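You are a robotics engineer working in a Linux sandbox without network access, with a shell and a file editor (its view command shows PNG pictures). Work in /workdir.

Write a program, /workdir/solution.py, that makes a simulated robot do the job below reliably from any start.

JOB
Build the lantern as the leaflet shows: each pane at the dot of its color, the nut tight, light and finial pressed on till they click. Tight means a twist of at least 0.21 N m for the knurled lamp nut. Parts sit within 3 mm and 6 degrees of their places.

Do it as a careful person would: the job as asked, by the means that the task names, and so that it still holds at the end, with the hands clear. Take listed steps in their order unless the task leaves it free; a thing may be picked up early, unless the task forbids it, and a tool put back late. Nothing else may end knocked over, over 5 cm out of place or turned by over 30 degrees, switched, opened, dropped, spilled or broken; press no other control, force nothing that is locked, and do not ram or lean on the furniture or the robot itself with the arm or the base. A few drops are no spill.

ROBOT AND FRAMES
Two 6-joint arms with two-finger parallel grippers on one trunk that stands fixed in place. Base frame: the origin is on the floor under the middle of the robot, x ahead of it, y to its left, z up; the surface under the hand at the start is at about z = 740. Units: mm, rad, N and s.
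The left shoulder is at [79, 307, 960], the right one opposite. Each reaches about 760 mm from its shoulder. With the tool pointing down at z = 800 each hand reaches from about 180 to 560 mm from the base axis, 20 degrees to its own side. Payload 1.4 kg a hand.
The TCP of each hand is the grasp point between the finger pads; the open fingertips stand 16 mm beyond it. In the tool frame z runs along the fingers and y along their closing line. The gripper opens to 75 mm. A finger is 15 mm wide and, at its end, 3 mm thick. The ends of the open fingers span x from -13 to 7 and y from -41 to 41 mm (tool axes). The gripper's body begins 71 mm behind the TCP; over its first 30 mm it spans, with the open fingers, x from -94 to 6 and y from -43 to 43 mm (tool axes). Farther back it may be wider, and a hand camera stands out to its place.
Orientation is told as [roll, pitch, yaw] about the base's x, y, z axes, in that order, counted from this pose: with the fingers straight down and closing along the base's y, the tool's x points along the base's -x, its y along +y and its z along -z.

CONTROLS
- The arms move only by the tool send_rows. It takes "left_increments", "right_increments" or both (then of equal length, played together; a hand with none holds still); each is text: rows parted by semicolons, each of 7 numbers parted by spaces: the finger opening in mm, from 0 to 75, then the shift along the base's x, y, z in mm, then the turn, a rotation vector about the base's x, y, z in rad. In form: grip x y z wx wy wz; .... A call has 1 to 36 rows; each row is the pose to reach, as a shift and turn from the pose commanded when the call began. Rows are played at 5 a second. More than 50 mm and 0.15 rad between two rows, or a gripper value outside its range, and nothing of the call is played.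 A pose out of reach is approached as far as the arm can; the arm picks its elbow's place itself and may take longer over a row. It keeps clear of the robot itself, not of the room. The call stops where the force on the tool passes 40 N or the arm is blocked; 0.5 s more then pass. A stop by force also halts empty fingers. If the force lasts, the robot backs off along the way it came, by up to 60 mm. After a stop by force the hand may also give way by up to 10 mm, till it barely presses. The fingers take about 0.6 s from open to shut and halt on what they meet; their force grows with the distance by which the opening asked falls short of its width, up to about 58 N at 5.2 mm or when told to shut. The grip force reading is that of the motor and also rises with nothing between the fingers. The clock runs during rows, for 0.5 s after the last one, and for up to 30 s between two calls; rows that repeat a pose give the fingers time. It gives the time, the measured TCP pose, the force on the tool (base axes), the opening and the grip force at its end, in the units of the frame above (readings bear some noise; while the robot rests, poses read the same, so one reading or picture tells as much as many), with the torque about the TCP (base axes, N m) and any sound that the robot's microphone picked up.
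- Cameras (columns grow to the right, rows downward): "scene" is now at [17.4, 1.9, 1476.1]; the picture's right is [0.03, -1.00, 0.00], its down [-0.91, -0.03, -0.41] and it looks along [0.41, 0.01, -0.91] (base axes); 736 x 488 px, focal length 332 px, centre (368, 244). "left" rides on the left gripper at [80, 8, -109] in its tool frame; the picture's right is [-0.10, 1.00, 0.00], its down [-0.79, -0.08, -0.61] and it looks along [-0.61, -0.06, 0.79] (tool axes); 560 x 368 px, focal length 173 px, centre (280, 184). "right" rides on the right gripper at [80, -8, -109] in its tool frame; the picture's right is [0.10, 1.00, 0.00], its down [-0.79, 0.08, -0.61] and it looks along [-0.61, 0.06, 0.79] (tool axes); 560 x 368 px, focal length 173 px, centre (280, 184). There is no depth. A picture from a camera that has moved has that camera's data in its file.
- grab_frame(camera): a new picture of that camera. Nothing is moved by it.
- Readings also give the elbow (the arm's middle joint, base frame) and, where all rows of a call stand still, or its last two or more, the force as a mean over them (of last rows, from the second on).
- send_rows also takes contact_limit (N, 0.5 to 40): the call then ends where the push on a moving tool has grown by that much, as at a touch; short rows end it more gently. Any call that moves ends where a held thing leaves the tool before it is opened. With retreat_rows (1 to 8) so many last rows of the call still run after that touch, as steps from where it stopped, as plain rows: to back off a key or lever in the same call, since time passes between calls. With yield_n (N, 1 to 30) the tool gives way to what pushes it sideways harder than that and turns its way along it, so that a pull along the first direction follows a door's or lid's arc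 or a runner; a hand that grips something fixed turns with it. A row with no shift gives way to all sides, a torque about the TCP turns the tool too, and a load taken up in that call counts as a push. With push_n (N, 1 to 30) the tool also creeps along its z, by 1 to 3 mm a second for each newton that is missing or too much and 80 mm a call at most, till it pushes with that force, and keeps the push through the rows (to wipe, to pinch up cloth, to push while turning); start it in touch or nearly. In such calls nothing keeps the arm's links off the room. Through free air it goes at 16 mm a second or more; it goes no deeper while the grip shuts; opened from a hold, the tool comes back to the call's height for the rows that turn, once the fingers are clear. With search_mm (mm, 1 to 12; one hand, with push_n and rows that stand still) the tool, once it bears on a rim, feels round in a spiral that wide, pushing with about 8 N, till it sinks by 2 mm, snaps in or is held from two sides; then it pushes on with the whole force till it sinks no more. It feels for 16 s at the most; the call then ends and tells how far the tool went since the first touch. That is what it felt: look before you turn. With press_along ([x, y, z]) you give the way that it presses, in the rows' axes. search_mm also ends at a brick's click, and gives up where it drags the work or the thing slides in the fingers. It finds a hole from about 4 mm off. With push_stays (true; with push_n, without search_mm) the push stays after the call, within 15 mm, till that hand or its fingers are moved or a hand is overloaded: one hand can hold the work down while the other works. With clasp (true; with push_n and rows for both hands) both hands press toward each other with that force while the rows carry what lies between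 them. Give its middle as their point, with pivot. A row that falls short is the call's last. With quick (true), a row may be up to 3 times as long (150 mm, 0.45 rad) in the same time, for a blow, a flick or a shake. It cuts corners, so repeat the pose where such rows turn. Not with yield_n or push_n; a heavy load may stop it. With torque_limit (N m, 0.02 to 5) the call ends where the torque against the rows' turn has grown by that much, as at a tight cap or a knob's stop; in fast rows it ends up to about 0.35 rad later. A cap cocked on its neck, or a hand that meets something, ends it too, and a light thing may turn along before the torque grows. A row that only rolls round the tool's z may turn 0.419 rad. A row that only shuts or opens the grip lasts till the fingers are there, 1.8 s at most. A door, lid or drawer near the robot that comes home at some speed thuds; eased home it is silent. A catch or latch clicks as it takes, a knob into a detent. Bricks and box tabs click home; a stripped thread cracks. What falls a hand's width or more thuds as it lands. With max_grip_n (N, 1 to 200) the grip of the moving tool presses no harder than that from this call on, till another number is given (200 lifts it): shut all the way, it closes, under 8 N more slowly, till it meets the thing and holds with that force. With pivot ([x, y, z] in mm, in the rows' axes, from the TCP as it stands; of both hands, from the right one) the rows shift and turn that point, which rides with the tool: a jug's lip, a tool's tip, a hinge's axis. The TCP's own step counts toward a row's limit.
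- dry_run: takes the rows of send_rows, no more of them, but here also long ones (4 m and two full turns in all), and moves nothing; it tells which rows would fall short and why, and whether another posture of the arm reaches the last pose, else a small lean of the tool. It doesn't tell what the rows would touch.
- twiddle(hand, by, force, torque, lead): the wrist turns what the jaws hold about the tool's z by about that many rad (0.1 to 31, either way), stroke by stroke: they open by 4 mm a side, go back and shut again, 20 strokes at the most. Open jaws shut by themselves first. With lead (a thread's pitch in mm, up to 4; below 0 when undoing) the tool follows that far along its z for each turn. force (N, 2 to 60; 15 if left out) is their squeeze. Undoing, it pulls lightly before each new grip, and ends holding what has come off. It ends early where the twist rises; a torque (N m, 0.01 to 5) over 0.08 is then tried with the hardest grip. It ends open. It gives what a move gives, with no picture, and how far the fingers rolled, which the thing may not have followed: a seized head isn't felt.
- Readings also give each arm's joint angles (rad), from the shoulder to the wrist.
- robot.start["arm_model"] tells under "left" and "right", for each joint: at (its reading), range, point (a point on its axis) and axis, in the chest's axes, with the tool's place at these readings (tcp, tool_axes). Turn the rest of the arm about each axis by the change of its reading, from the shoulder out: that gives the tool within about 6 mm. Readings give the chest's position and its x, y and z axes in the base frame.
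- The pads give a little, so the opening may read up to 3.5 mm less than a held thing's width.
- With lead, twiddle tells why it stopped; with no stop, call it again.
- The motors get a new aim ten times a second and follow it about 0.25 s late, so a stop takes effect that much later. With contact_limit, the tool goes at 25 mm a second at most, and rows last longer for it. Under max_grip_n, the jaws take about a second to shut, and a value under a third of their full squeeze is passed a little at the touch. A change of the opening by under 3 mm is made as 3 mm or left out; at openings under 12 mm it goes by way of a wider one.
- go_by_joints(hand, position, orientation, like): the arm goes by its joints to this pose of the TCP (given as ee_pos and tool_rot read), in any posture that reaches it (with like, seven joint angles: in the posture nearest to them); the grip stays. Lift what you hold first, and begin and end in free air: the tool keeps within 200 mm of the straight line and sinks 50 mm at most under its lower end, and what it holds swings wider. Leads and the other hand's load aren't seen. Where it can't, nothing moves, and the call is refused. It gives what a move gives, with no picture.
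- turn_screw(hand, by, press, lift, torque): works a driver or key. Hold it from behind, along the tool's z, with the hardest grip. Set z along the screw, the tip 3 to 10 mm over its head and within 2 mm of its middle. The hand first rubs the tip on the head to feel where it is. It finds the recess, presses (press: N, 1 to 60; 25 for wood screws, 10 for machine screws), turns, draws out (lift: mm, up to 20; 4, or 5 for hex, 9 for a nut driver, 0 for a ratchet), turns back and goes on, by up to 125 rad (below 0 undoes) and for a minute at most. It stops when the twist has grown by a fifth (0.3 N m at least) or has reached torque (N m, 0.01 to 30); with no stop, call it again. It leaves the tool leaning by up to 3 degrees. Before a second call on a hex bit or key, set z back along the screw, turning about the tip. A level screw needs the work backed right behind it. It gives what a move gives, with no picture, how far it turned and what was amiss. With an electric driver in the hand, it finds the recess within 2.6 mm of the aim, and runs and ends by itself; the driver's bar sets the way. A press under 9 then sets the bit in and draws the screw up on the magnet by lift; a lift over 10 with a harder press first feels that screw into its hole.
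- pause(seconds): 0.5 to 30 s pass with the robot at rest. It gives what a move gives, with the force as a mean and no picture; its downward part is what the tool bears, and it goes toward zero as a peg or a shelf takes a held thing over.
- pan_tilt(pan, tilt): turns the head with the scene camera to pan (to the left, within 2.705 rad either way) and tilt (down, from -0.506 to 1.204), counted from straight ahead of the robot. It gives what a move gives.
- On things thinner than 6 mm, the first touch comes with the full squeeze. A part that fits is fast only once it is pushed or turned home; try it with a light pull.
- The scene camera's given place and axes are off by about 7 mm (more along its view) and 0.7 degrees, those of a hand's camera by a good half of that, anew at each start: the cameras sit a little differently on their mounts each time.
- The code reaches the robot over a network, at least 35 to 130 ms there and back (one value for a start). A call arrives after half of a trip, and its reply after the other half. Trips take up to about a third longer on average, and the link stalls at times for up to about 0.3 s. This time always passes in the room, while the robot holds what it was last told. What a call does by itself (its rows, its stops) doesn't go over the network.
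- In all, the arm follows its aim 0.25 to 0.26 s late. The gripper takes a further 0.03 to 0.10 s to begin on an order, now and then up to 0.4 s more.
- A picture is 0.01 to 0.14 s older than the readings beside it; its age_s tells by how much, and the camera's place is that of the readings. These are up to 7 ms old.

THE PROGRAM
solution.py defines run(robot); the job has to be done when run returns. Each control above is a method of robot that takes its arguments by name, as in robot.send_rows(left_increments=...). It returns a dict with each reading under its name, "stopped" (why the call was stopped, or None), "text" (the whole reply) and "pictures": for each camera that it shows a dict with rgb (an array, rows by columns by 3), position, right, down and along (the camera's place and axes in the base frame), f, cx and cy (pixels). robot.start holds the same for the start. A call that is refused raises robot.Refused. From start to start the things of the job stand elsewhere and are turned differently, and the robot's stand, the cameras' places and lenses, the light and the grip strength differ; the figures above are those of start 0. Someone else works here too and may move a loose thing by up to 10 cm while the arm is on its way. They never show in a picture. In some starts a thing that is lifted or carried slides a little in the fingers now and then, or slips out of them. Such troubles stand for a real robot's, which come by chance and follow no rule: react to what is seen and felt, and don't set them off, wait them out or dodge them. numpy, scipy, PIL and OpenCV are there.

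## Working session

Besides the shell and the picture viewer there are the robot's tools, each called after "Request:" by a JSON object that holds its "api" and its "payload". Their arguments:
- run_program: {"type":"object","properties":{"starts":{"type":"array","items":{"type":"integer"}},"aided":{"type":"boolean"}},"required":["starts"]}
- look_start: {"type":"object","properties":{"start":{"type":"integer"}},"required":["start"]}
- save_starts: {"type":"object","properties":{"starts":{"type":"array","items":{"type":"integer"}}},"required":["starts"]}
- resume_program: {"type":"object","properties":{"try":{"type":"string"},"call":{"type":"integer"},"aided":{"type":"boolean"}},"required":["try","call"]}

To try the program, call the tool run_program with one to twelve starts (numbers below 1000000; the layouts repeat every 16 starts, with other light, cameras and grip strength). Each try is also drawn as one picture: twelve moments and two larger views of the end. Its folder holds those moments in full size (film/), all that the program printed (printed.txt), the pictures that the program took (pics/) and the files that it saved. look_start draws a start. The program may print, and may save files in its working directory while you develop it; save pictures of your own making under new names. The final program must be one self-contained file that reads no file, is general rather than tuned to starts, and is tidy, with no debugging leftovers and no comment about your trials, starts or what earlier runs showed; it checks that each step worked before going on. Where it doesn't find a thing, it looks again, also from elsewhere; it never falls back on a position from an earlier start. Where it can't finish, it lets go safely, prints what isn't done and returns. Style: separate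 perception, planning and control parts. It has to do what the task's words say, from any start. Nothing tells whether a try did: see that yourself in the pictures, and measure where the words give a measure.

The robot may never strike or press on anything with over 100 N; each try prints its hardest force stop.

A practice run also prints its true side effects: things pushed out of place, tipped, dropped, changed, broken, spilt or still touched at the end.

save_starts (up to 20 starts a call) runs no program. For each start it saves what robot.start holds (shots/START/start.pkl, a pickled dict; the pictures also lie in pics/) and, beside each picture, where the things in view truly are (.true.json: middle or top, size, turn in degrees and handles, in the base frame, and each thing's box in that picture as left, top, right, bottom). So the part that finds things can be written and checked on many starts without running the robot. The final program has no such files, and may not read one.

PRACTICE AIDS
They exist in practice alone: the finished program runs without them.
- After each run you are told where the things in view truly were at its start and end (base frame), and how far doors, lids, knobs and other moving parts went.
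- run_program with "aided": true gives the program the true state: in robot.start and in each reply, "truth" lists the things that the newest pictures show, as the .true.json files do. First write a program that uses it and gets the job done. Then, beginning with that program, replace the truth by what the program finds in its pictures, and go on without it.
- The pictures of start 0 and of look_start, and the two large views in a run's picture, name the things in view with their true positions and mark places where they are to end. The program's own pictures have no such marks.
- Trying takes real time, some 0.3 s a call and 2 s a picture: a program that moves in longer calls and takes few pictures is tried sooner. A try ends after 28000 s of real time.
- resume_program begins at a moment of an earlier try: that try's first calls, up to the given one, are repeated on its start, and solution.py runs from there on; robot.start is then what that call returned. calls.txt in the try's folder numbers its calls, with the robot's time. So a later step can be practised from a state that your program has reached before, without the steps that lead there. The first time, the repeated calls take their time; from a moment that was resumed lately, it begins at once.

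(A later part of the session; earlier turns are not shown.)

```bash
cd /workdir; cat dev/p1_geom.py dev/p2_arm.py
```

```text
import collections
import functools
import itertools
import math

import cv2
import numpy as np
from scipy.sparse.csgraph import dijkstra
from scipy.spatial import ConvexHull
from scipy.spatial.distance import cdist
from scipy.spatial.transform import Rotation

cv2.setNumThreads(1)


# =============================================================================
# Geometry. Poses are 4x4 matrices; lengths are mm, angles rad.
# =============================================================================

UP = np.array([0.0, 0.0, 1.0])
DEG = math.pi / 180


def rotation(vector):
    return cv2.Rodrigues(np.asarray(vector, float).reshape(3, 1))[0]


def rotation_vector(matrix):
    return Rotation.from_matrix(matrix[:3, :3]).as_rotvec()


def frame(position=(0, 0, 0), turn=(0, 0, 0)):
    """A pose from a position and either a rotation vector or a matrix."""
    turn = np.asarray(turn, float)
    pose = np.eye(4)
    pose[:3, :3] = turn if turn.ndim == 2 else rotation(turn)
    pose[:3, 3] = position
    return pose


def upright(position, yaw=0.0):
    return frame(position, (0, 0, yaw))


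def inverse(pose):
    return frame(-pose[:3, :3].T @ pose[:3, 3], pose[:3, :3].T)


def apply(pose, points):
    return np.asarray(points, float) @ pose[:3, :3].T + pose[:3, 3]


def shifted(pose, shift):
    return frame(pose[:3, 3] + shift, pose[:3, :3])


def nudged(pose, step):
    """The pose shifted and turned about its origin, both in the outer axes."""
    return frame(pose[:3, 3] + step[:3], rotation(step[3:6]) @ pose[:3, :3])


def turned_about(pose, point, turn):
    spin = rotation(turn)
    return frame(point - spin @ point, spin) @ pose


def difference(target, pose):
    """The step that nudges pose onto target."""
    return np.r_[target[:3, 3] - pose[:3, 3], rotation_vector(target[:3, :3] @ pose[:3, :3].T)]


def straight_line(start, end, spacing=5.0):
    """Poses from start to end, both included."""
    step = difference(end, start)
    count = math.ceil(max(length(step[:3]), 150 * length(step[3:]), 1e-6) / spacing)
    return np.array([nudged(start, step * k / count) for k in range(count + 1)])


def unit(vector):
    vector = np.asarray(vector, float)
    return vector / np.maximum(np.linalg.norm(vector, axis=-1, keepdims=True), 1e-9)


def length(vector):
    return float(np.linalg.norm(vector))


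def heading(angle):
    return np.array([math.cos(angle), math.sin(angle), 0.0])


def azimuth(vector):
    return math.atan2(vector[1], vector[0])


def wrap(angle, period=2 * math.pi):
    return (angle + period / 2) % period - period / 2


def yaw_of(pose):
    return azimuth(pose[:3, 0])


def lean_of(pose):
    return math.acos(np.clip(pose[2, 2], -1, 1))


def regular_polygon(radius, sides, phase=0.0, centre=(0, 0)):
    angles = phase + np.arange(sides) * 2 * math.pi / sides
    return np.c_[np.cos(angles), np.sin(angles)] * radius + centre[:2]


def at_height(outline, z):
    return np.c_[outline, np.full(len(outline), float(z))]


def nearest_rotation(matrix):
    u, _, vt = np.linalg.svd(matrix)
    return u @ vt


class Shape:
    """A rigid thing: convex solids that hide and collide, and edges that show in pictures."""

    def __init__(self):
        self.points = np.zeros((0, 3))
        self.tangents = np.zeros((0, 3))
        self.planes = np.zeros((0, 4))
        self.solids = []
        self.hulls = []
        self.cones = []

    def line(self, a, b, spacing=3.0):
        a, b = np.asarray(a, float), np.asarray(b, float)
        count = max(1, round(length(b - a) / spacing) - 1)
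        along = np.arange(1, count + 1)[:, None] / (count + 1)
        return self._edge(a + along * (b - a), np.tile(unit(b - a), (count, 1)))

    def loop(self, corners, spacing=3.0):
        for a, b in zip(corners, np.roll(corners, -1, axis=0)):
            self.line(a, b, spacing)
        return self

    def circle(self, centre, radius, spacing=3.0):
        ring = at_height(regular_polygon(1.0, max(12, round(2 * math.pi * radius / spacing))), 0)
        return self._edge(ring * radius + centre, np.cross(UP, ring))

    def solid(self, corners):
        self.solids.append(len(self.planes))
        self.planes = np.vstack([self.planes, np.unique(ConvexHull(corners).equations.round(5), axis=0)])
        self.hulls.append(corners)
        return self

    def box(self, low, high):
        return self.solid(np.array(list(itertools.product(*zip(low, high))), float))

    def prism(self, outline, low, high, spacing=None):
        """An upright convex prism; its edges are used only if they are given a spacing."""
        bottom, top = at_height(outline, low), at_height(outline, high)
        if spacing:
            self.loop(bottom, spacing).loop(top, spacing)
            for a, b in zip(bottom, top):
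                self.line(a, b, spacing)
        return self.solid(np.vstack([bottom, top]))

    def lathe(self, profile, spacing=3.0, centre=(0, 0), rims=True):
        """A body of revolution about z, from (radius, height) pairs going upward."""
        for (r0, z0), (r1, z1) in zip(profile, profile[1:]):
            if z1 > z0:
                self.cones.append((np.array([*centre, 0.0]), r0, z0, r1, z1, spacing))
                self.solid(np.vstack([at_height(regular_polygon(r, 16, centre=centre), z)
                                      for r, z in ((r0, z0), (r1, z1))]))
        for radius, z in profile if rims else ():
            if radius > 2:
                self.circle((*centre, z), radius, spacing)
        return self

    def _edge(self, points, tangents):
        self.points = np.vstack([self.points, points])
        self.tangents = np.vstack([self.tangents, tangents])
        return self

    def edges_from(self, eye):
        """Points and tangents of the edges and contours seen from eye (own axes)."""
        points, tangents = [self.points], [self.tangents]
        for centre, r0, z0, r1, z1, spacing in self.cones:
            x, y, z = eye - centre
            cosine = (r0 + (r1 - r0) * (z - z0) / (z1 - z0)) / max(math.hypot(x, y), 1e-6)
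            if abs(cosine) < 0.98:
                count = max(1, round(math.hypot(r1 - r0, z1 - z0) / spacing))
                along = (np.arange(count)[:, None] + 0.5) / count
                for side in (-1, 1):
                    out = heading(math.atan2(y, x) + side * math.acos(cosine))
                    a, b = centre + out * r0 + UP * z0, centre + out * r1 + UP * z1
                    points.append(a + along * (b - a))
                    tangents.append(np.tile(unit(b - a), (count, 1)))
        points, tangents = np.vstack(points), np.vstack(tangents)
        seen = ~self.hides(points, eye, -0.1)
        return points[seen], tangents[seen]

    def hides(self, points, eye, margin):
        """Which points lie behind or inside the solids, grown by margin, as seen from eye."""
        if not self.solids or not len(points):
            return np.zeros(len(points), bool)
        start = (self.planes[:, :3] @ points.T + self.planes[:, 3:] - margin).astype(np.float32)
        change = (self.planes @ np.r_[eye, 1.0] - margin).astype(np.float32)[:, None] - start
        crossing = -start / np.where(change == 0, np.float32(1e-9), change)
        enter = np.maximum.reduceat(np.where(change < 0, crossing, 0), self.solids)
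        leave = np.minimum.reduceat(np.where(change >= 0, crossing, 1), self.solids)
        return (np.maximum(enter, 0) < np.minimum(leave, 1)).any(axis=0)

    def clearance(self, points):
        """A lower bound of each point's distance from the solids."""
        return np.maximum.reduceat(self.planes[:, :3] @ points.T + self.planes[:, 3:], self.solids).min(axis=0)

    def corners(self):
        return np.vstack(self.hulls)

    def bounds(self):
        return self.corners.min(axis=0), self.corners.max(axis=0)

    def middle(self):
        return np.mean(self.bounds, axis=0)

    def radius(self):
        return float(np.linalg.norm(self.corners - self.middle, axis=1).max())

    def inner(self):
        """Some points well inside the shape."""
        points = np.random.default_rng(0).uniform(*self.bounds, (1500, 3))
        return points[self.clearance(points) < -1][:36]

    def balls(self):
        """Balls (x, y, z, radius) that roughly fill the shape."""
        axes = [np.linspace(low + 2, high - 2, math.ceil((high - low) / 14) + 1) for low, high in zip(*self.bounds)]
        grid = np.unique(np.array(list(itertools.product(*axes))), axis=0)
        grid = grid[self.clearance(grid) < 3]
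        return np.c_[grid, np.full(len(grid), 3.0)]


# =============================================================================
# Model of the robot. Its joints are turn, shoulder, elbow, wrist pitch, wrist yaw and roll.
# =============================================================================

SIDES = {"left": 1, "right": -1}
TOOL_DOWN = np.diag([-1.0, 1.0, -1.0])


def tool_pose(position, yaw=0.0, tilt=0.0):
    """The tool with its closing line level, pointing down and tilted toward the heading yaw."""
    return frame(position, rotation(UP * yaw) @ rotation((0, -tilt, 0)) @ TOOL_DOWN)


class Linkage:
    """Closed-form kinematics of one arm; every method takes stacks of poses or joints."""

    SHOULDER_OUT, UPPER, FORE, WRIST = 20.0, 264.0, (-60.0, 245.0), 74.0
    WRIST_TO_TCP = np.array([44.0, 0.0, 166.4])
    LOW = np.array([-2.55, -1.536, 0.035, -1.536, -1.536, -2.059])
    HIGH = np.array([2.55, 2.059, 3.054, 1.536, 1.536, 2.059])

    def __init__(self, side, chest):
        self.root = np.asarray(chest, float) + (60.0, 300.0 * side, 0.0)

    def joints(self, poses, offsets=0.0):
        """Joint angles, and how far (rad) they are from the nearest limit; below 0 out of reach."""
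        axes = poses[..., :3, :3]
        wrist = poses[..., :3, 3] - axes @ self.WRIST_TO_TCP - self.root
        turn = np.arctan2(wrist[..., 1], wrist[..., 0])
        out = np.stack([np.cos(turn), np.sin(turn), np.zeros_like(turn)], axis=-1)
        along = axes[..., 2]
        pitch = np.arctan2((along * out).sum(axis=-1), along[..., 2])
        pitch = np.where(pitch < -0.5, pitch + 2 * math.pi, pitch)
        yaw = np.arcsin(np.clip(np.cross(out, along)[..., 2], -1, 1))
        across = out * np.cos(pitch)[..., None] - UP * np.sin(pitch)[..., None]
        roll = np.arctan2(-(across * axes[..., 1]).sum(axis=-1), (across * axes[..., 0]).sum(axis=-1))
        u = np.hypot(wrist[..., 0], wrist[..., 1]) - self.SHOULDER_OUT - self.WRIST * np.sin(pitch)
        z = wrist[..., 2] - self.WRIST * np.cos(pitch)
        fore = math.hypot(*self.FORE)
        cosine = (u * u + z * z - self.UPPER ** 2 - fore ** 2) / (2 * self.UPPER * fore)
        bend = np.arccos(np.clip(cosine, -1, 1))
        shoulder = np.arctan2(u, z) - np.arctan2(fore * np.sin(bend), self.UPPER + fore * np.cos(bend))
        elbow = bend - math.atan2(*self.FORE)
        angles = np.stack([turn, shoulder, elbow, pitch - shoulder - elbow, yaw, roll], axis=-1) - offsets
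        margin = np.minimum(angles - self.LOW, self.HIGH - angles).min(axis=-1)
        return angles, np.minimum(margin, np.minimum(bend - 0.3, (1 - cosine) * 4))

    def chain(self, angles):
        """The tool's pose, and each joint's axis and a point on it."""
        turn, shoulder, elbow, wrist, yaw, roll = np.moveaxis(np.asarray(angles, float), -1, 0)[..., None]
        out = np.concatenate([np.cos(turn), np.sin(turn), np.zeros_like(turn)], axis=-1)
        side = np.cross(UP, out)

        def pitched(angle):
            return out * np.cos(angle) - UP * np.sin(angle), out * np.sin(angle) + UP * np.cos(angle)

        points = [self.root + 0 * out, self.root + self.SHOULDER_OUT * out]
        points.append(points[-1] + self.UPPER * pitched(shoulder)[1])
        across, along = pitched(shoulder + elbow)
        points.append(points[-1] + self.FORE[0] * across + self.FORE[1] * along)
        across, along = pitched(shoulder + elbow + wrist)
        points += [points[-1] + self.WRIST * along] * 2
        z = along * np.cos(yaw) + side * np.sin(yaw)
        x = across * np.cos(roll) + np.cross(z, across) * np.sin(roll)
        poses = np.zeros(x.shape[:-1] + (4, 4))
        poses[..., :3, :3] = np.stack([x, np.cross(z, x), z], axis=-1)
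        poses[..., :3, 3] = points[-1] + poses[..., :3, :3] @ self.WRIST_TO_TCP
        poses[..., 3, 3] = 1
        return poses, np.stack([UP + 0 * out, side, side, side, -across, z], axis=-2), np.stack(points, axis=-2)


class Calibration:
    """Where hand and camera truly are, given the readings; learnt from sightings of the base.

    Its values are six joint offsets, six joints' give under the arm's weight (rad per N m),
    the error of the camera's mount and the error of the arm's root.
    """

    MOUNTS = {1: frame((80, 7.7, -108.6), (-0.49664, -0.54734, 1.6017)),
              -1: frame((80, -7.7, -108.6), (-0.53356, -0.48354, 1.41522))}
    GIVE = np.array([0.0, 0.03, 0.06, 0.35, 0.7, 0.3]) * DEG
    SPREAD = np.r_[np.array([0.6, 0.6, 0.6, 2.5, 2.5, 2.5, 0.01, 0.03, 0.04, 0.15, 0.2, 0.2]) * DEG,
                   2.2, 2.2, 4.0, 0.004, 0.004, 0.004, 15, 15, 10, 0.01, 0.012, 0.015]
    NOISE = np.array([0.5, 0.5, 0.5, 0.002, 0.002, 0.002])

    def __init__(self, side, chest):
        self.side, self.linkage = side, Linkage(side, chest)
        self.values = np.zeros(len(self.SPREAD))
        self.whitening = np.diag(1 / self.SPREAD)
        self.expected = self.values.copy()
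        self.sightings = []

    def mount(self, values=None):
        values = self.values if values is None else values
        return self.MOUNTS[self.side] @ frame(values[12:15], values[15:18])

    @property
    def root_shift(self):
        return self.values[18:21]

    def _root(self, values):
        return shifted(turned_about(np.eye(4), self.linkage.root, values[21:24]), values[18:21])

    def _weight_torques(self, angles):
        tool, axes, points = self.linkage.chain(angles)
        gripper = tool[..., :3, 3] + tool[..., :3, :3] @ (-40.0, 0.0, -95.0)
        centres = np.concatenate([(points[..., :5, :] + points[..., 1:, :]) / 2, gripper[..., None, :]], axis=-2)
        weights = np.triu(np.tile([0.0, 1.4, 1.0, 0.45, 0.4, 0.7], (6, 1))) * 9.81e-3
        levers = weights @ centres - weights.sum(axis=1)[:, None] * points
        return (axes * np.cross(UP, levers)).sum(axis=-1)

    def chain(self, angles, values=None):
        """The true pose of the tool and places of the joints at these joint readings."""
        values = self.values if values is None else values
        bent = angles + values[:6] + (self.GIVE + values[6:12]) * self._weight_torques(angles)
        tool, _, points = self.linkage.chain(bent)
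        root = self._root(values)
        return root @ tool, apply(root, points)

    def tool(self, angles):
        return self.chain(angles)[0]

    def joints(self, poses):
        """The joint readings that bring the tool to these true poses, and their margins."""
        angles, margin = self.linkage.joints(inverse(self._root(self.values)) @ poses, self.values[:6])
        return angles - (self.GIVE + self.values[6:12]) * self._weight_torques(angles), margin

    def set_mount(self, values, covariance):
        floor = np.diag([0.3, 0.3, 0.5, 0.002, 0.002, 0.002]) ** 2
        self.values[12:18] = self.expected[12:18] = values
        self.whitening[12:18, 12:18] = np.linalg.cholesky(np.linalg.inv(covariance + floor)).T

    def learn(self, angles, seen, true):
        """Take in that a thing at the pose true was seen at the pose seen in the camera."""
        self.sightings.append((angles, inverse(seen), true))
        angles, back, true = (np.array(column) for column in zip(*self.sightings))

        def misses(values):
            error = np.linalg.inv(true) @ self.chain(angles, values)[0] @ self.mount(values) @ np.linalg.inv(back)
            return np.c_[error[:, :3, 3], Rotation.from_matrix(error[:, :3, :3]).as_rotvec()] / self.NOISE

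        for _ in range(2):
            miss = misses(self.values)
            weights = 1 / np.sqrt(1 + (miss ** 2).sum(axis=1, keepdims=True) / 30)
            slopes = np.column_stack([((misses(self.values + step) - miss) * weights).ravel() / step.max()
                                      for step in np.diag(self.SPREAD * 1e-3)])
            wanted = np.r_[-(miss * weights).ravel(), self.whitening @ (self.expected - self.values)]
            self.values += np.linalg.lstsq(np.vstack([slopes, self.whitening]) * self.SPREAD, wanted,
                                           rcond=None)[0] * self.SPREAD


class Hand:
    """The gripper's form in the tool's axes."""

    OPEN = 75.0
    PINCH = np.array([0.0, 0.0, 10.0])
    LEVELS = np.array([16, 8, 0, -10, -25, -40, -53])
    THICKNESS = {-1: np.array([2.4, 3.9, 5.3, 7.0, 13.1, 19.4, 24.8]),
                 1: np.array([2.2, 3.9, 5.5, 7.6, 14.4, 21.4, 25.6])}
    NEAR_EDGE = {-1: 6.0 + (16 - LEVELS) * 0.0014, 1: 6.0 - (16 - LEVELS) * 0.027}
    FAR_EDGE = np.array([-6.6, -13.0, -19.8, -27.7, -39.9, -52.0, -63.0])

    @classmethod
    def _fingers(cls, side, gap):
        """For each finger, three of its edges from the tip upward."""
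        for finger in (-1, 1):
            way = finger * side
            back = np.c_[cls.NEAR_EDGE[finger], way * (gap / 2 + cls.THICKNESS[finger]), cls.LEVELS]
            face = np.c_[cls.NEAR_EDGE[finger], np.full(7, way * gap / 2), cls.LEVELS]
            far = np.c_[cls.FAR_EDGE, way * (gap / 2 + np.maximum(0, -cls.LEVELS) * 0.04), cls.LEVELS]
            yield back, face, far

    @classmethod
    def outline(cls, side, gap):
        """The fingers' edges as the hand's own camera sees them."""
        shape = Shape()
        for back, face, far in cls._fingers(side, gap):
            for edge in (back, far[:5]):
                for a, b in zip(edge, edge[1:]):
                    shape.line(a, b, 2.0)
            shape.line(face[0], back[0], 0.6)
        return shape

    @classmethod
    @functools.lru_cache(maxsize=64)
    def shape(cls, side, gap):
        """Solids that hide things."""
        shape = Shape()
        for edges, levels in itertools.product(cls._fingers(side, gap), ([0, 3], [3, 6])):
            shape.solid(np.vstack([edge[levels] for edge in edges]))
        reach = max(43.0, gap / 2 + 27)
        shape.box((-76, -reach, -72), (9, reach, -53)).box((-94, -45, -101), (7, 45, -71))
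        return shape.prism(regular_polygon(33, 12, centre=(-44, 0)), -200, -101)

    @classmethod
    @functools.lru_cache(maxsize=64)
    def balls(cls, gap):
        """Balls (x, y, z, radius) that fill the hand."""
        balls = []
        for z, count in ((14.5, 3), (8, 3), (0, 4), (-9, 4), (-19, 4), (-31, 4), (-45, 3), (-60, 3)):
            radius = np.interp(-z, -cls.LEVELS, cls.THICKNESS[1]) / 2 + 0.5
            for x in np.linspace(7 - radius, np.interp(-z, -cls.LEVELS, cls.FAR_EDGE) + radius, count):
                balls += [(x, way * (gap / 2 + radius - 0.5), z, radius) for way in (-1, 1)]
        balls += [(x, y, -64, 12) for x in (-62, -34, -5) for y in (-32, -11, 11, 32)]
        balls += [(x, y, -85, 17) for x in (-80, -56, -32, -8) for y in (-30, -10, 10, 30)]
        balls += [(-44, 0, z, 35) for z in (-115, -140)]
        balls += [(x, y, z, 6) for x, z in ((-70, -59), (-88, -77)) for y in (-36, -20, -7, 0, 7, 20, 36)]
        balls += [(x, 0, -122, 12) for x in (5, 25, 45, 65)] + [(84, y, -116, 14) for y in (-9, 9)]
        return np.array(balls, float)
```

```bash
cd /workdir; cat dev/p3_vision.py dev/p4_parts.py dev/p5_see.py
```

```text
# =============================================================================
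# Perception, part 1: pictures, and fitting shapes to their edges.
# =============================================================================

def recent(method):
    """A property that is kept for the last few objects asked."""
    return property(functools.lru_cache(maxsize=3)(method))


class View:
    """A picture, with its lens and the best known pose of its camera (right, down, along)."""

    OPPONENT = np.array([[0.3, 0.55, 0.15], [0.75, -0.75, 0.0], [0.3, 0.3, -0.6]], np.float32)

    def __init__(self, picture):
        self.rgb = np.asarray(picture["rgb"])
        self.focal = float(picture["f"])
        self.centre = np.array([picture["cx"], picture["cy"]]) - 0.5
        axes = np.column_stack([picture["right"], picture["down"], picture["along"]])
        self.told = frame(picture["position"], nearest_rotation(axes))
        self.pose = self.told
        self.size = np.array(self.rgb.shape[1::-1])
        self.blockers = []

    @recent
    def image(self):
        """Brightness and two opponent colours, at an even exposure."""
        gain = 120.0 / max(np.percentile(self.rgb[::4, ::4, 1], 70), 20.0)
        return cv2.GaussianBlur(self.rgb.astype(np.float32) @ self.OPPONENT.T * np.float32(gain), (0, 0), 0.5)

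    def pixels(self, local):
        return local[..., :2] / np.maximum(local[..., 2:], 1.0) * self.focal + self.centre

    def project(self, points):
        return self.pixels(apply(inverse(self.pose), points))

    def rays(self, pixels):
        slope = (np.asarray(pixels, float) - self.centre) / self.focal
        return np.concatenate([slope, np.ones_like(slope[..., :1])], axis=-1) @ self.pose[:3, :3].T

    def on_plane(self, pixels, z):
        rays = self.rays(pixels)
        return self.pose[:3, 3] + rays * (z - self.pose[2, 3]) / np.minimum(rays[..., 2:], -1e-3)

    def inside(self, pixels, border=3):
        return np.all((pixels > border) & (pixels < self.size - 1 - border), axis=-1)

    @staticmethod
    def sample(image, pixels):
        count = pixels.size // 2
        grid = np.resize(pixels.astype(np.float32), (count // 256 + 1, 256, 2))
        values = cv2.remap(image, grid, None, cv2.INTER_LINEAR, borderMode=cv2.BORDER_REPLICATE)
        return values.reshape((-1,) + image.shape[2:])[:count].reshape(pixels.shape[:-1] + image.shape[2:])

    def blocked(self, local):
        """Which points (camera axes) are out of the picture or behind the robot's own hands."""
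        hidden = ~self.inside(self.pixels(local)) | (local[:, 2] < 15)
        for shape, in_camera, margin in self.blockers:
            back = inverse(in_camera)
            hidden |= shape.hides(apply(back, local), back[:3, 3], margin)
        return hidden

    def normals(self, local, tangents):
        along = tangents[..., :2] * local[..., 2:] - local[..., :2] * tangents[..., 2:]
        return unit(along[..., ::-1] * [-1, 1])

    def find_edges(self, pixels, normals, reach):
        """Offsets along the normals to the likeliest edges, and how clear each is (0 to 1)."""
        steps = np.arange(-math.ceil(reach * 2) - 2, math.ceil(reach * 2) + 3) * 0.5
        across = pixels[:, None] + normals[:, None] * steps[:, None]
        side = (normals[:, ::-1] * [0.7, -0.7])[:, None]
        profile = sum(self.sample(self.image, across + side * k) for k in (-1, 0, 1)) / 3
        slope = np.linalg.norm(profile[:, 2:] - profile[:, :-2], axis=2)
        before, here, after = slope[:, :-2], slope[:, 1:-1], slope[:, 2:]
        offsets = steps[2:-2] + 0.25 * (before - after) / np.minimum(before + after - 2 * here, -1e-3)
        clarity = np.where((here >= before) & (here > after), here ** 2 / (here ** 2 + 10.0 ** 2), 0)
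        best = np.argmax(clarity * here ** 0.25 * np.exp(-(steps[2:-2] / reach) ** 2), axis=1)
        rows = np.arange(len(pixels))
        return np.clip(offsets[rows, best], -reach - 1, reach + 1), clarity[rows, best]

    @recent
    def colours(self):
        return Colours(self)

    @recent
    def strength(self):
        """How clear an edge is at each pixel, times the cosine and the sine of twice its direction."""
        gx = cv2.Sobel(self.image, cv2.CV_32F, 1, 0, scale=1 / 8)
        gy = cv2.Sobel(self.image, cv2.CV_32F, 0, 1, scale=1 / 8)
        ones = np.ones(3, np.float32)
        xx, yy, xy = (gx * gx) @ ones, (gy * gy) @ ones, (gx * gy) @ ones
        scale = 1 / (xx + yy + 7.0 ** 2)
        cosine, sine = (cv2.GaussianBlur(part * scale, (0, 0), 0.8) for part in (xx - yy, 2 * xy))
        return np.dstack([cosine, sine])

    def match(self, points, tangents, in_camera):
        """Mean edge strength under the given edge points, for each of many poses (n x 4 x 4)."""
        axes = in_camera[:, :3, :3].transpose(0, 2, 1)
        local = points @ axes + in_camera[:, None, :3, 3]
        normals = self.normals(local, tangents @ axes)
        pixels = np.clip(np.rint(self.pixels(local)).astype(int), 0, self.size - 1)
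        (cosine, sine), (x, y) = np.moveaxis(self.strength[pixels[..., 1], pixels[..., 0]], -1, 0), np.moveaxis(normals, -1, 0)
        return (cosine * (x * x - y * y) + sine * 2 * x * y).mean(axis=1)


def hidden_by(things, points, eye, margin=0.8):
    """Which points lie behind these things, as seen from eye."""
    hidden = np.zeros(len(points), bool)
    rays, distances = unit(points - eye), np.linalg.norm(points - eye, axis=1)
    for thing in things:
        line, radius = thing.middle - eye, thing.shape.radius + margin
        along = rays @ line
        near = ~hidden & (line @ line - along ** 2 < radius ** 2) & (along - radius < distances) & (along > -radius)
        if near.any():
            back = inverse(thing.pose)
            hidden[near] = thing.shape.hides(apply(back, points[near]), apply(back, eye), margin)
    return hidden


def visible_edges(group, things, eye, hidden=lambda points: np.zeros(len(points), bool)):
    """Points and tangents (base frame) along those edges of the group that show from eye."""
    found = []
    for thing in group:
        points, tangents = thing.shape.edges_from(apply(inverse(thing.pose), eye))
        edges = np.c_[apply(thing.pose, points), tangents @ thing.pose[:3, :3].T]
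        edges = edges[~hidden(edges[:, :3])]
        found.append(edges[~hidden_by([other for other in things if other is not thing], edges[:, :3], eye)])
    return np.hsplit(np.vstack(found), 2)


class Outline:
    """The edges of a group of things that a view should show."""

    def __init__(self, view, group, things=()):
        self.view, back = view, inverse(view.pose)
        self.points, self.tangents = visible_edges(group, things, view.pose[:3, 3],
                                                   lambda points: view.blocked(apply(back, points)))

    def scores(self, to_camera, most=140):
        """How well the edges show, summed, for each of many maps from the base frame to the camera's."""
        if not len(self.points):
            return np.zeros(len(to_camera))
        chosen = np.linspace(0, len(self.points) - 1, min(most, len(self.points))).astype(int)
        return len(self.points) * np.concatenate([self.view.match(self.points[chosen], self.tangents[chosen], part)
                                                  for part in np.array_split(to_camera, len(to_camera) // 500 + 1)])


class Fit:
    """The outcome of fit_edges: parameters, their covariance, and per outline its points and hits."""

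    def __init__(self, values, covariance, hits, counts):
        self.values, self.covariance = values, covariance
        self.hits, self.counts = np.array(hits), np.array(counts)

    def quality(self, which=slice(None), prior=3):
        """The share of the expected edges that show, over the chosen outlines."""
        return float(np.sum(self.hits[which]) / (np.sum(self.counts[which]) + prior))


def fit_edges(outlines, to_cameras, spread, start=None, reaches=(2.5, 1.8, 1.3, 1.2)):
    """Adjust parameters till the outlines lie on edges in the pictures.

    to_cameras(values) gives for each outline the map from its points to its camera's axes;
    spread is the prior standard deviation of each parameter about zero.
    """
    spread = np.asarray(spread, float)
    values = np.zeros(len(spread)) if start is None else np.array(start, float)
    pixel_noise = 0.6
    for reach in reaches:
        found = []
        for outline, to_camera in zip(outlines, to_cameras(values)):
            view, local = outline.view, apply(to_camera, outline.points)
            pixels, normals = view.pixels(local), view.normals(local, outline.tangents @ to_camera[:3, :3].T)
            offsets, clarity = view.find_edges(pixels, normals, reach) if len(local) else ([], [])
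            found.append((normals, (pixels * normals).sum(axis=1) + offsets, clarity))

        def misses(trial):
            return np.concatenate([
                (outline.view.pixels(apply(to_camera, outline.points)) * normals).sum(axis=1) - lines
                for outline, (normals, lines, _), to_camera in zip(outlines, found, to_cameras(trial))])

        clarity = np.concatenate([entry[2] for entry in found])
        miss = misses(values)
        slopes = np.column_stack([(misses(values + step) - miss) / 1e-3 for step in np.diag(spread * 1e-3)])
        scaled = values / spread
        for width in (0.5 * reach, 0.35 * reach, 0.3 * reach):
            weights = clarity / (1 + (miss / width) ** 2) ** 2 / pixel_noise ** 2
            information = slopes.T @ (slopes * weights[:, None]) + np.eye(len(spread))
            step = -np.linalg.solve(information, slopes.T @ (weights * miss) + scaled)
            scaled, miss = scaled + step, miss + slopes @ step
        values = scaled * spread
    counts = [len(outline.points) for outline in outlines]
    hits = [part.sum() for part in np.split(clarity * (np.abs(miss) < 0.7), np.cumsum(counts)[:-1])]
    return Fit(values, np.linalg.inv(information) * np.outer(spread, spread), hits, counts)


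# =============================================================================
# The kit. A part's origin is on its axis, on the face it rests on; the base's is on its top.
# =============================================================================

TABLE = 740.0
BASE_TOP = TABLE + 24
NUT_SEAT, THREAD_START, THREAD_TOP, ROD_TIP = 128.0, 133.5, 139.0, 167.5
PITCH = 1.0
POST_RING, DOT_RING = 68.0, 72.0
POST_HEIGHT, TENON, PIN = 96.0, 16.0, 8.5
PANE_WIDTH, PANE_HEIGHT = 57.0, 95.0


def rectangle(half_x, half_y):
    return np.array([(half_x, half_y), (-half_x, half_y), (-half_x, -half_y), (half_x, -half_y)])


def ring_shape(profile, bore, spacing=3.0):
    shape = Shape().lathe(profile, spacing)
    return shape.circle((0, 0, 0), bore, spacing).circle((0, 0, profile[-1][1]), bore, spacing)


def base_shape():
    shape = Shape().prism(regular_polygon(95, 6, 30 * DEG), -22, 0, 6)
    for k in range(6):
        corner = (30 + 60 * k) * DEG
        shape.loop(at_height(regular_polygon(8.25, 3, corner + math.pi, heading(corner) * POST_RING), 0))
        shape.circle(heading(60 * k * DEG) * DOT_RING, 6.4)
    shape.lathe([(4.7, 0), (4.7, THREAD_TOP - 1)], 5, rims=False)
    return shape.lathe([(2.8, THREAD_TOP - 1), (2.8, ROD_TIP)], 2.5, rims=False).circle((0, 0, ROD_TIP), 2.8)


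def post_shape():
    """A hexagonal bar with a groove in every other face (one faces x), a pin and a tenon."""
    shape = Shape()
    half = np.array([(5.05, 2.65), (9.53, 2.65), (9.53, 5.5)])
    thirds = [rotation(UP * k * 120 * DEG)[:2, :2] for k in range(3)]
    wing = np.vstack([half, (half * (1, -1))[::-1] @ thirds[1].T])
    outline = np.vstack([wing @ third.T for third in thirds])
    for third in thirds:
        shape.prism(wing @ third.T, 0, POST_HEIGHT)
    shape.prism(outline[[0, 5, 6, 11, 12, 17]], 0, POST_HEIGHT)
    shape.loop(at_height(outline, 0), 1.7).loop(at_height(outline, POST_HEIGHT), 1.7)
    for k, corner in enumerate(outline):
        if k % 6 not in (0, 5):
            shape.line((*corner, 0), (*corner, POST_HEIGHT), 7)
    shape.lathe([(3, POST_HEIGHT), (3, POST_HEIGHT + 2.5), (1, POST_HEIGHT + PIN)], 1.7, rims=False)
    shape.prism(regular_polygon(8.4, 3, math.pi), 3 - TENON, 0, 1.7)
    tip = at_height(regular_polygon(6.0, 3, math.pi), -TENON)
    return shape.loop(tip, 1.7).solid(np.vstack([tip, at_height(regular_polygon(8.4, 3, math.pi), 3 - TENON)]))


def roof_shape():
    shape = Shape().prism(regular_polygon(88, 6), 0, 7.5, 6).lathe([(22, 7.5), (22, 22)])
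    for centre in regular_polygon(POST_RING, 6):
        shape.circle((*centre, 0), 3.8).circle((*centre, 7.5), 3.8)
    return shape.circle((0, 0, 0), 5.2).circle((0, 0, 22), 5.2)


def finial_shape():
    shape = Shape().lathe([(8, 0), (8, 9), (5, 12.3), (9, 17.8), (9, 22.4), (1.8, 30.3)], 1.5, rims=False)
    return shape.circle((0, 0, 0), 8, 1.5).circle((0, 0, 9), 8, 1.5).circle((0, 0, 0), 3.0, 1.5)


def leaflet_shape():
    """A card that leans back on its prop; its face looks toward -x."""
    face = np.array([(0, -210, 0), (0, 210, 0), (150, 210, 257), (150, -210, 257)], float)
    return Shape().solid(np.vstack([face, face[:2] + (160, 0, 0)]))


SHAPES = {
    "base": base_shape(),
    "light": ring_shape([(24.7, 0), (24.7, 15), (13.8, 15), (13.8, 21.7)], 5.1),
    "tube": ring_shape([(19, 0), (19, 60)], 15.5),
    "post": post_shape(),
    "pane": Shape().prism(rectangle(PANE_WIDTH / 2, 2), 0, PANE_HEIGHT, 3),
    "roof": roof_shape(),
    "cap": ring_shape([(20, 0), (20, 5), (15.1, 9.8)], 5.1),
    "nut": ring_shape([(13.9, 0), (13.9, 10.8)], 5.1, 2.0),
    "bead": ring_shape([(9.3, 0), (12, 2.8), (12, 14.8), (9.2, 18)], 3.1, 2.0),
    "finial": finial_shape(),
    "post rack": Shape().prism(rectangle(69, 44), 0, 24, 5),
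    "pane rack": Shape().prism(rectangle(39.6, 104.6), 0, 24, 5),
    "leaflet": leaflet_shape(),
    "stand": Shape().box((-200, -400, 600), (156, 400, 895)),
    "unseen": Shape().box((160, -800, TABLE), (900, 800, BASE_TOP + ROD_TIP)),
}

# What stands in the racks, how deep, and where.
RACKS = {
    "post rack": ("post", TENON + 1, [upright((x, y, 23.3), 120 * DEG) for x in (-48, 0, 48) for y in (-24, 24)]),
    "pane rack": ("pane", 18.0, [upright((0, y, 6)) for y in np.linspace(-85, 85, 6)]),
}


def lying(height, lift=0.0):
    """A part on its side, its own z along x and its own x downward."""
    return frame((0, 0, height), (0, math.pi / 2 - lift, 0))


# For each kind its colour, and the ways it rests on the table: a pose, and the turn after which that looks the same.
LOOKS = {
    "base": ("warm", [(frame(UP * (BASE_TOP - TABLE)), 60)]),
    "roof": ("warm", [(np.eye(4), 60)]),
    "post rack": ("warm", [(np.eye(4), 360)]),
    "pane rack": ("vivid", [(np.eye(4), 180)]),
    "light": ("pale", [(np.eye(4), 0)]),
    "tube": ("pale", [(np.eye(4), 0), (lying(19), 180)]),
    "cap": ("warm", [(np.eye(4), 0)]),
    "nut": ("warm", [(np.eye(4), 0)]),
    "bead": ("teal", [(np.eye(4), 0), (lying(12), 180)]),
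    "finial": ("warm", [(lying(8, 3 * DEG), 360), (np.eye(4), 0)]),
    "post": ("warm", [(lying(9.5), 360), (lying(9.5) @ upright((0, 0, 0), math.pi), 360)]),
    "pane": ("vivid", [(lying(2) @ upright((0, 0, 0), math.pi / 2), 180)]),
}

# How a part is held: width and height of the grip, how far the fingertips reach beyond it, the tilt of the
# tool that suits it best, the squeeze (N), and the number of turns about its axis that map it on itself.
# How it is fitted: how near its axis it has to enter, and the depth over which it has to be pressed to click.
Handling = collections.namedtuple("Handling", "width height beyond tilt squeeze turns tolerance snap")
HANDLING = {
    "light": Handling(49.0, 16.0, 6.0, 55, 58, 24, 0.8, 20.0),
    "tube": Handling(38.0, 50.0, 6.0, 60, 15, 24, 1.2, 0.0),
    "post": Handling(19.0, 68.0, 6.0, 35, 58, 3, 0.7, 0.0),
    "pane": Handling(4.0, 76.0, 6.0, 35, 58, 2, 0.7, 0.0),
    "roof": Handling(44.0, 17.5, 6.0, 30, 58, 6, 0.8, 0.0),
    "cap": Handling(40.0, 8.8, 6.0, 20, 58, 24, 0.8, 0.0),
    "nut": Handling(27.5, 11.0, 6.0, 20, 58, 24, 0.8, 0.0),
    "bead": Handling(24.0, 12.5, 6.0, 20, 58, 24, 0.5, 0.0),
    "finial": Handling(18.0, 19.0, 4.5, 55, 58, 24, 0.5, 8.0),
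}

# The grips that differ by more than their tilt: heading about the part's axis (degrees), shift, width and cost.
Way = collections.namedtuple("Way", "yaw shift width cost", defaults=(0, (0, 0, 0), None, 0.0))
WAYS = {"post": [Way(30), Way(90), Way(0, width=22, cost=3), Way(60, width=22, cost=3)],
        "pane": [Way(), Way(shift=(10, 0, 5), cost=0.3), Way(shift=(17, 0, 9), cost=0.9)],
        "roof": [Way(0), Way(20), Way(40)]}


class Thing:
    """A part or a fixture, where it is believed to be, and the place in a fixture that it fills."""

    def __init__(self, kind, pose, shape=None):
        self.kind, self.pose = kind, pose
        self.shape = shape or SHAPES[kind]
        self.place, self.seated = None, False
        self.dot = None
        self.sure = True

    @property
    def middle(self):
        return apply(self.pose, self.shape.middle)

    @property
    def carrier(self):
        return self.place.carrier if self.place else None


class Place:
    """Where a part can go: a pose in a fixture or on the table, and the heights above it where the way narrows."""

    def __init__(self, kind, local, gates=(), carrier=None, dot=None):
        self.kind, self.local, self.gates, self.carrier, self.dot = kind, local, gates, carrier, dot
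        self.entry = max(gates, default=0.0)
        self.tip = -UP * TENON * (kind == "post")

    @property
    def pose(self):
        return self.carrier.pose @ self.local if self.carrier else self.local


def as_delivered(kind):
    """A thing of this kind, with what stands in it."""
    group = [Thing(kind, np.eye(4))]
    content, depth, poses = RACKS.get(kind, (None, 0.0, []))
    for pose in poses:
        group.append(Thing(content, pose))
        group[-1].place = Place(content, pose, [depth], group[0])
    return group


def leaflet_steps(base):
    """The steps of the leaflet; each is a list of places, to be filled in any order."""
    def on_rod(kind, height, *gates, yaw=0.0):
        return [Place(kind, upright(UP * height, yaw), [gate - height for gate in (ROD_TIP, *gates)], base)]

    sides = np.arange(6) * 60 * DEG
    posts = [Place("post", upright(heading(a) * POST_RING, a), [TENON], base) for a in sides + 30 * DEG]
    panes = [Place("pane", upright(heading(a) * POST_RING * math.cos(30 * DEG), a + 90 * DEG), [POST_HEIGHT], base, dot)
             for dot, a in enumerate(sides)]
    return [on_rod("light", 0.0, THREAD_TOP), on_rod("tube", 16.0, 22.0), posts, panes,
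            on_rod("roof", POST_HEIGHT, THREAD_TOP, POST_HEIGHT + PIN, yaw=30 * DEG), on_rod("cap", 118.0, THREAD_TOP),
            on_rod("nut", THREAD_START, THREAD_TOP), on_rod("bead", THREAD_TOP), on_rod("finial", 157.0)]


# =============================================================================
# Perception, part 2: where things stand, and how a part lies in the hand.
# =============================================================================

def motions_about(pose, radius, spacing, turns=((0, 0, 0),), axes=(0, 1)):
    """Rigid motions that turn about the pose's origin and shift over a grid along two of its axes."""
    line = np.arange(-round(radius / spacing), round(radius / spacing) + 1) * spacing
    shifts = np.zeros((len(line) ** 2, 4, 4))
    shifts[:, list(axes), 3] = list(itertools.product(line, line))
    return pose @ np.concatenate([frame(turn=turn) + shifts for turn in turns]) @ inverse(pose)


def turns_up_to(angle, step, axis=UP):
    return np.linspace(-angle, angle, 2 * math.ceil(angle / step) + 1)[:, None] * axis


def best_motion(outlines, motions, doubt=0.06):
    """Of many rigid motions, the one after which the outlines show best; small ones are favoured."""
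    points = np.vstack([outline.points for outline in outlines])
    if not len(points):
        return np.eye(4)
    scores = sum(outline.scores(inverse(outline.view.pose) @ motions) for outline in outlines) / (len(points) + 10)
    corners = np.c_[[points.min(axis=0), points.max(axis=0)], [1, 1]].T
    sizes = np.linalg.norm(motions @ corners - corners, axis=1).mean(axis=1)
    return motions[np.argmax(scores - doubt * sizes / max(sizes.max(), 1e-6))]


def moved(group, things, motion):
    """Copies of the group after the motion, and the things with these copies in their place."""
    copies = [Thing(thing.kind, motion @ thing.pose, thing.shape) for thing in group]
    return copies, copies + [thing for thing in things if thing not in group]


def locate(views, group, things, radius=6.0, turn=0.0, spread=(4, 4, 0.7, 0.003, 0.003, 0.1)):
    """Look for things that stand together near where they are believed; gives their motion and the fit."""
    anchor = upright(group[0].middle)
    spacing = max(0.8, min(length(group[0].middle - view.pose[:3, 3]) / view.focal for view in views))
    guess = best_motion([Outline(view, group, things) for view in views],
                        motions_about(anchor, radius, spacing, turns_up_to(turn, 2 * spacing / group[0].shape.radius)))
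    group, things = moved(group, things, guess)
    anchor = guess @ anchor

    def motion(step):
        return nudged(anchor, step) @ inverse(anchor)

    fit = fit_edges([Outline(view, group, things) for view in views],
                    lambda step: [inverse(view.pose) @ motion(step) for view in views], spread)
    return motion(fit.values) @ guess, fit


def register(outline, anchor, slide=6.0, sweep=1.5 * DEG):
    """The step that puts a camera right by the outline of known things, and how well they then show.

    Either the camera is a little off its reckoned pose, or the things have slid about anchor.
    """
    pose = outline.view.pose
    turns = np.arange(-sweep, sweep, 0.9 / outline.view.focal)
    searches = [np.eye(4)[None], pose @ np.array([frame(turn=(a, b, 0)) for a in turns for b in turns]) @ inverse(pose),
                motions_about(anchor, slide, 1.2, turns_up_to(0.5 * slide * DEG, 1.2 * DEG))]
    best = None
    for motions in searches:
        fit = fit_edges([outline], lambda step: [inverse(nudged(pose, step))], (4, 4, 3, 0.015, 0.015, 0.025),
                        difference(inverse(best_motion([outline], motions)) @ pose, pose))
        if best is None or fit.quality() > best.quality() + 0.01:
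            best = fit
    return best.values, best.quality()


def fit_mount(view, side, gap):
    """How the hand's camera sits off its drawn place, judged by the fingers in its picture."""
    drawn = Calibration.MOUNTS[side]
    outline = Outline(view, [Thing("fingers", view.pose @ inverse(drawn), Hand.outline(side, gap))])
    shifts = np.array(list(itertools.product(np.arange(-8, 8.1, 0.7), np.arange(-8, 8.1, 0.7), range(-10, 11, 2))))
    to_cameras = np.tile(inverse(view.pose), (len(shifts), 1, 1))
    to_cameras[:, :3, 3] -= shifts
    return fit_edges([outline], lambda step: [inverse(view.pose @ frame(step[:3], step[3:]))], Calibration.SPREAD[12:18],
                     np.r_[shifts[outline.scores(to_cameras).argmax()], 0, 0, 0], (2.0, 1.5, 1.2, 1.2))


def sight(view, thing, things, sweep):
    """The pose of a thing in the axes of a camera that may be turned off by sweep, and how well it shows."""
    turns = np.array(list(itertools.product(*[np.arange(-sweep, sweep, 0.5 * DEG)] * 2, (-sweep / 3, 0, sweep / 3))))
    motions = np.tile(np.eye(4), (len(turns), 1, 1))
    motions[:, :3, :3] = Rotation.from_rotvec(turns).as_matrix()
    guess = best_motion([Outline(view, [thing], things)], view.pose @ motions @ inverse(view.pose), 0.0)
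    back, pose = inverse(view.pose), guess @ thing.pose
    fit = fit_edges([Outline(view, *moved([thing], things, guess))], lambda step: [back @ nudged(pose, step) @ inverse(pose)],
                    (10, 10, 10, 0.1, 0.1, 0.1), reaches=(5.0, 4.0, 3.0, 2.0, 1.5, 1.2))
    return back @ nudged(pose, fit.values), fit.quality()


def set_right(view, landmarks, things, slide=6.0):
    """Put a view's camera right by landmarks; gives its motion and how well they show."""
    step, quality = register(Outline(view, landmarks, things), upright(landmarks[0].pose[:3, 3]), slide)
    reckoned, view.pose = view.pose, nudged(view.pose, step)
    return view.pose @ inverse(reckoned), quality


def fit_seated(views, thing, things, highest=14.0):
    """Where a part is that should sit at its believed pose but may be stuck above it, and how well it shows."""
    outlines = [Outline(view, [thing], things) for view in views]
    guess = best_motion(outlines, np.array([frame(UP * z) for z in np.arange(-1, highest, 0.5)]))
    pose = guess @ thing.pose
    group, things = moved([thing], things, guess)
    fit = fit_edges([Outline(view, group, things) for view in views],
                    lambda step: [inverse(view.pose) @ nudged(pose, step) @ inverse(pose) for view in views],
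                    (0.7, 0.7, 2.0, 0.015, 0.015, 0.03))
    return nudged(pose, fit.values), fit.quality()


Sighting = collections.namedtuple("Sighting", "in_tool tool slid part marks")


def fit_load(views, kind, in_tool, mount, landmarks, things, slide=4.0):
    """Fit a held part and the landmarks about it in the holder's view (the first) and in others.

    The part may have slid between the pads by that much. Gives its pose in the tool, the pose of
    that tool, how the landmarks have slid, and how well part and landmarks show.
    """
    held = Thing(kind, views[0].pose @ inverse(mount) @ in_tool)
    anchor = upright(landmarks[0].pose[:3, 3])
    marks = [Outline(view, landmarks, things + [held]) for view in views]
    steps = [register(outline, anchor)[0] for outline in marks]
    reckoned = [view.pose for view in views]
    for view, step in zip(views, steps):
        view.pose = nudged(view.pose, step)
    tool = views[0].pose @ inverse(mount)
    held.pose = tool @ in_tool
    large = held.shape.radius > 30
    turns = turns_up_to(slide * 1.5 * DEG * (large or slide > 8), 1.5 * DEG, np.array([0.0, 1.0, 0.0]))
    held.pose = best_motion([Outline(view, [held], things) for view in views],
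                            motions_about(tool @ frame(Hand.PINCH), slide, 0.8, turns, (0, 2)), 0.1) @ held.pose
    in_tool = inverse(tool) @ held.pose
    parts = [Outline(view, [held], things) for view in views]

    def unpack(values):
        grasp = turned_about(shifted(in_tool, values[:3]), Hand.PINCH, values[3:6])
        slid = anchor @ upright((*values[6:8], 0), values[8]) @ inverse(anchor)
        return grasp, slid, [nudged(pose, step) for pose, step in zip(reckoned, values[9:].reshape(-1, 6))]

    def to_cameras(values):
        grasp, slid, cameras = unpack(values)
        motion = cameras[0] @ inverse(held.pose @ inverse(grasp) @ mount)
        return [inverse(camera) @ motion for camera in cameras] + [inverse(camera) @ slid for camera in cameras]

    camera_spread = np.tile([1.0, 1.0, 1.0, 0.005, 0.005, 0.005], len(views))
    fit = fit_edges(parts + marks, to_cameras,
                    np.r_[2.0, 0.5, 2.0, 0.015, 0.06 if large else 0.02, 0.015, 2.0, 2.0, 0.02, camera_spread],
                    np.r_[np.zeros(9), np.ravel(steps)])
    grasp, slid, cameras = unpack(fit.values)
    note('   fit', np.array([fit.quality(k) for k in range(len(parts + marks))]), fit.counts, 'sd', np.sqrt(np.diag(fit.covariance))[:3])
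    return Sighting(grasp, cameras[0] @ inverse(mount), slid, fit.quality(slice(len(views))),
                    min(fit.quality(k) for k in range(len(views), 2 * len(views))))
```

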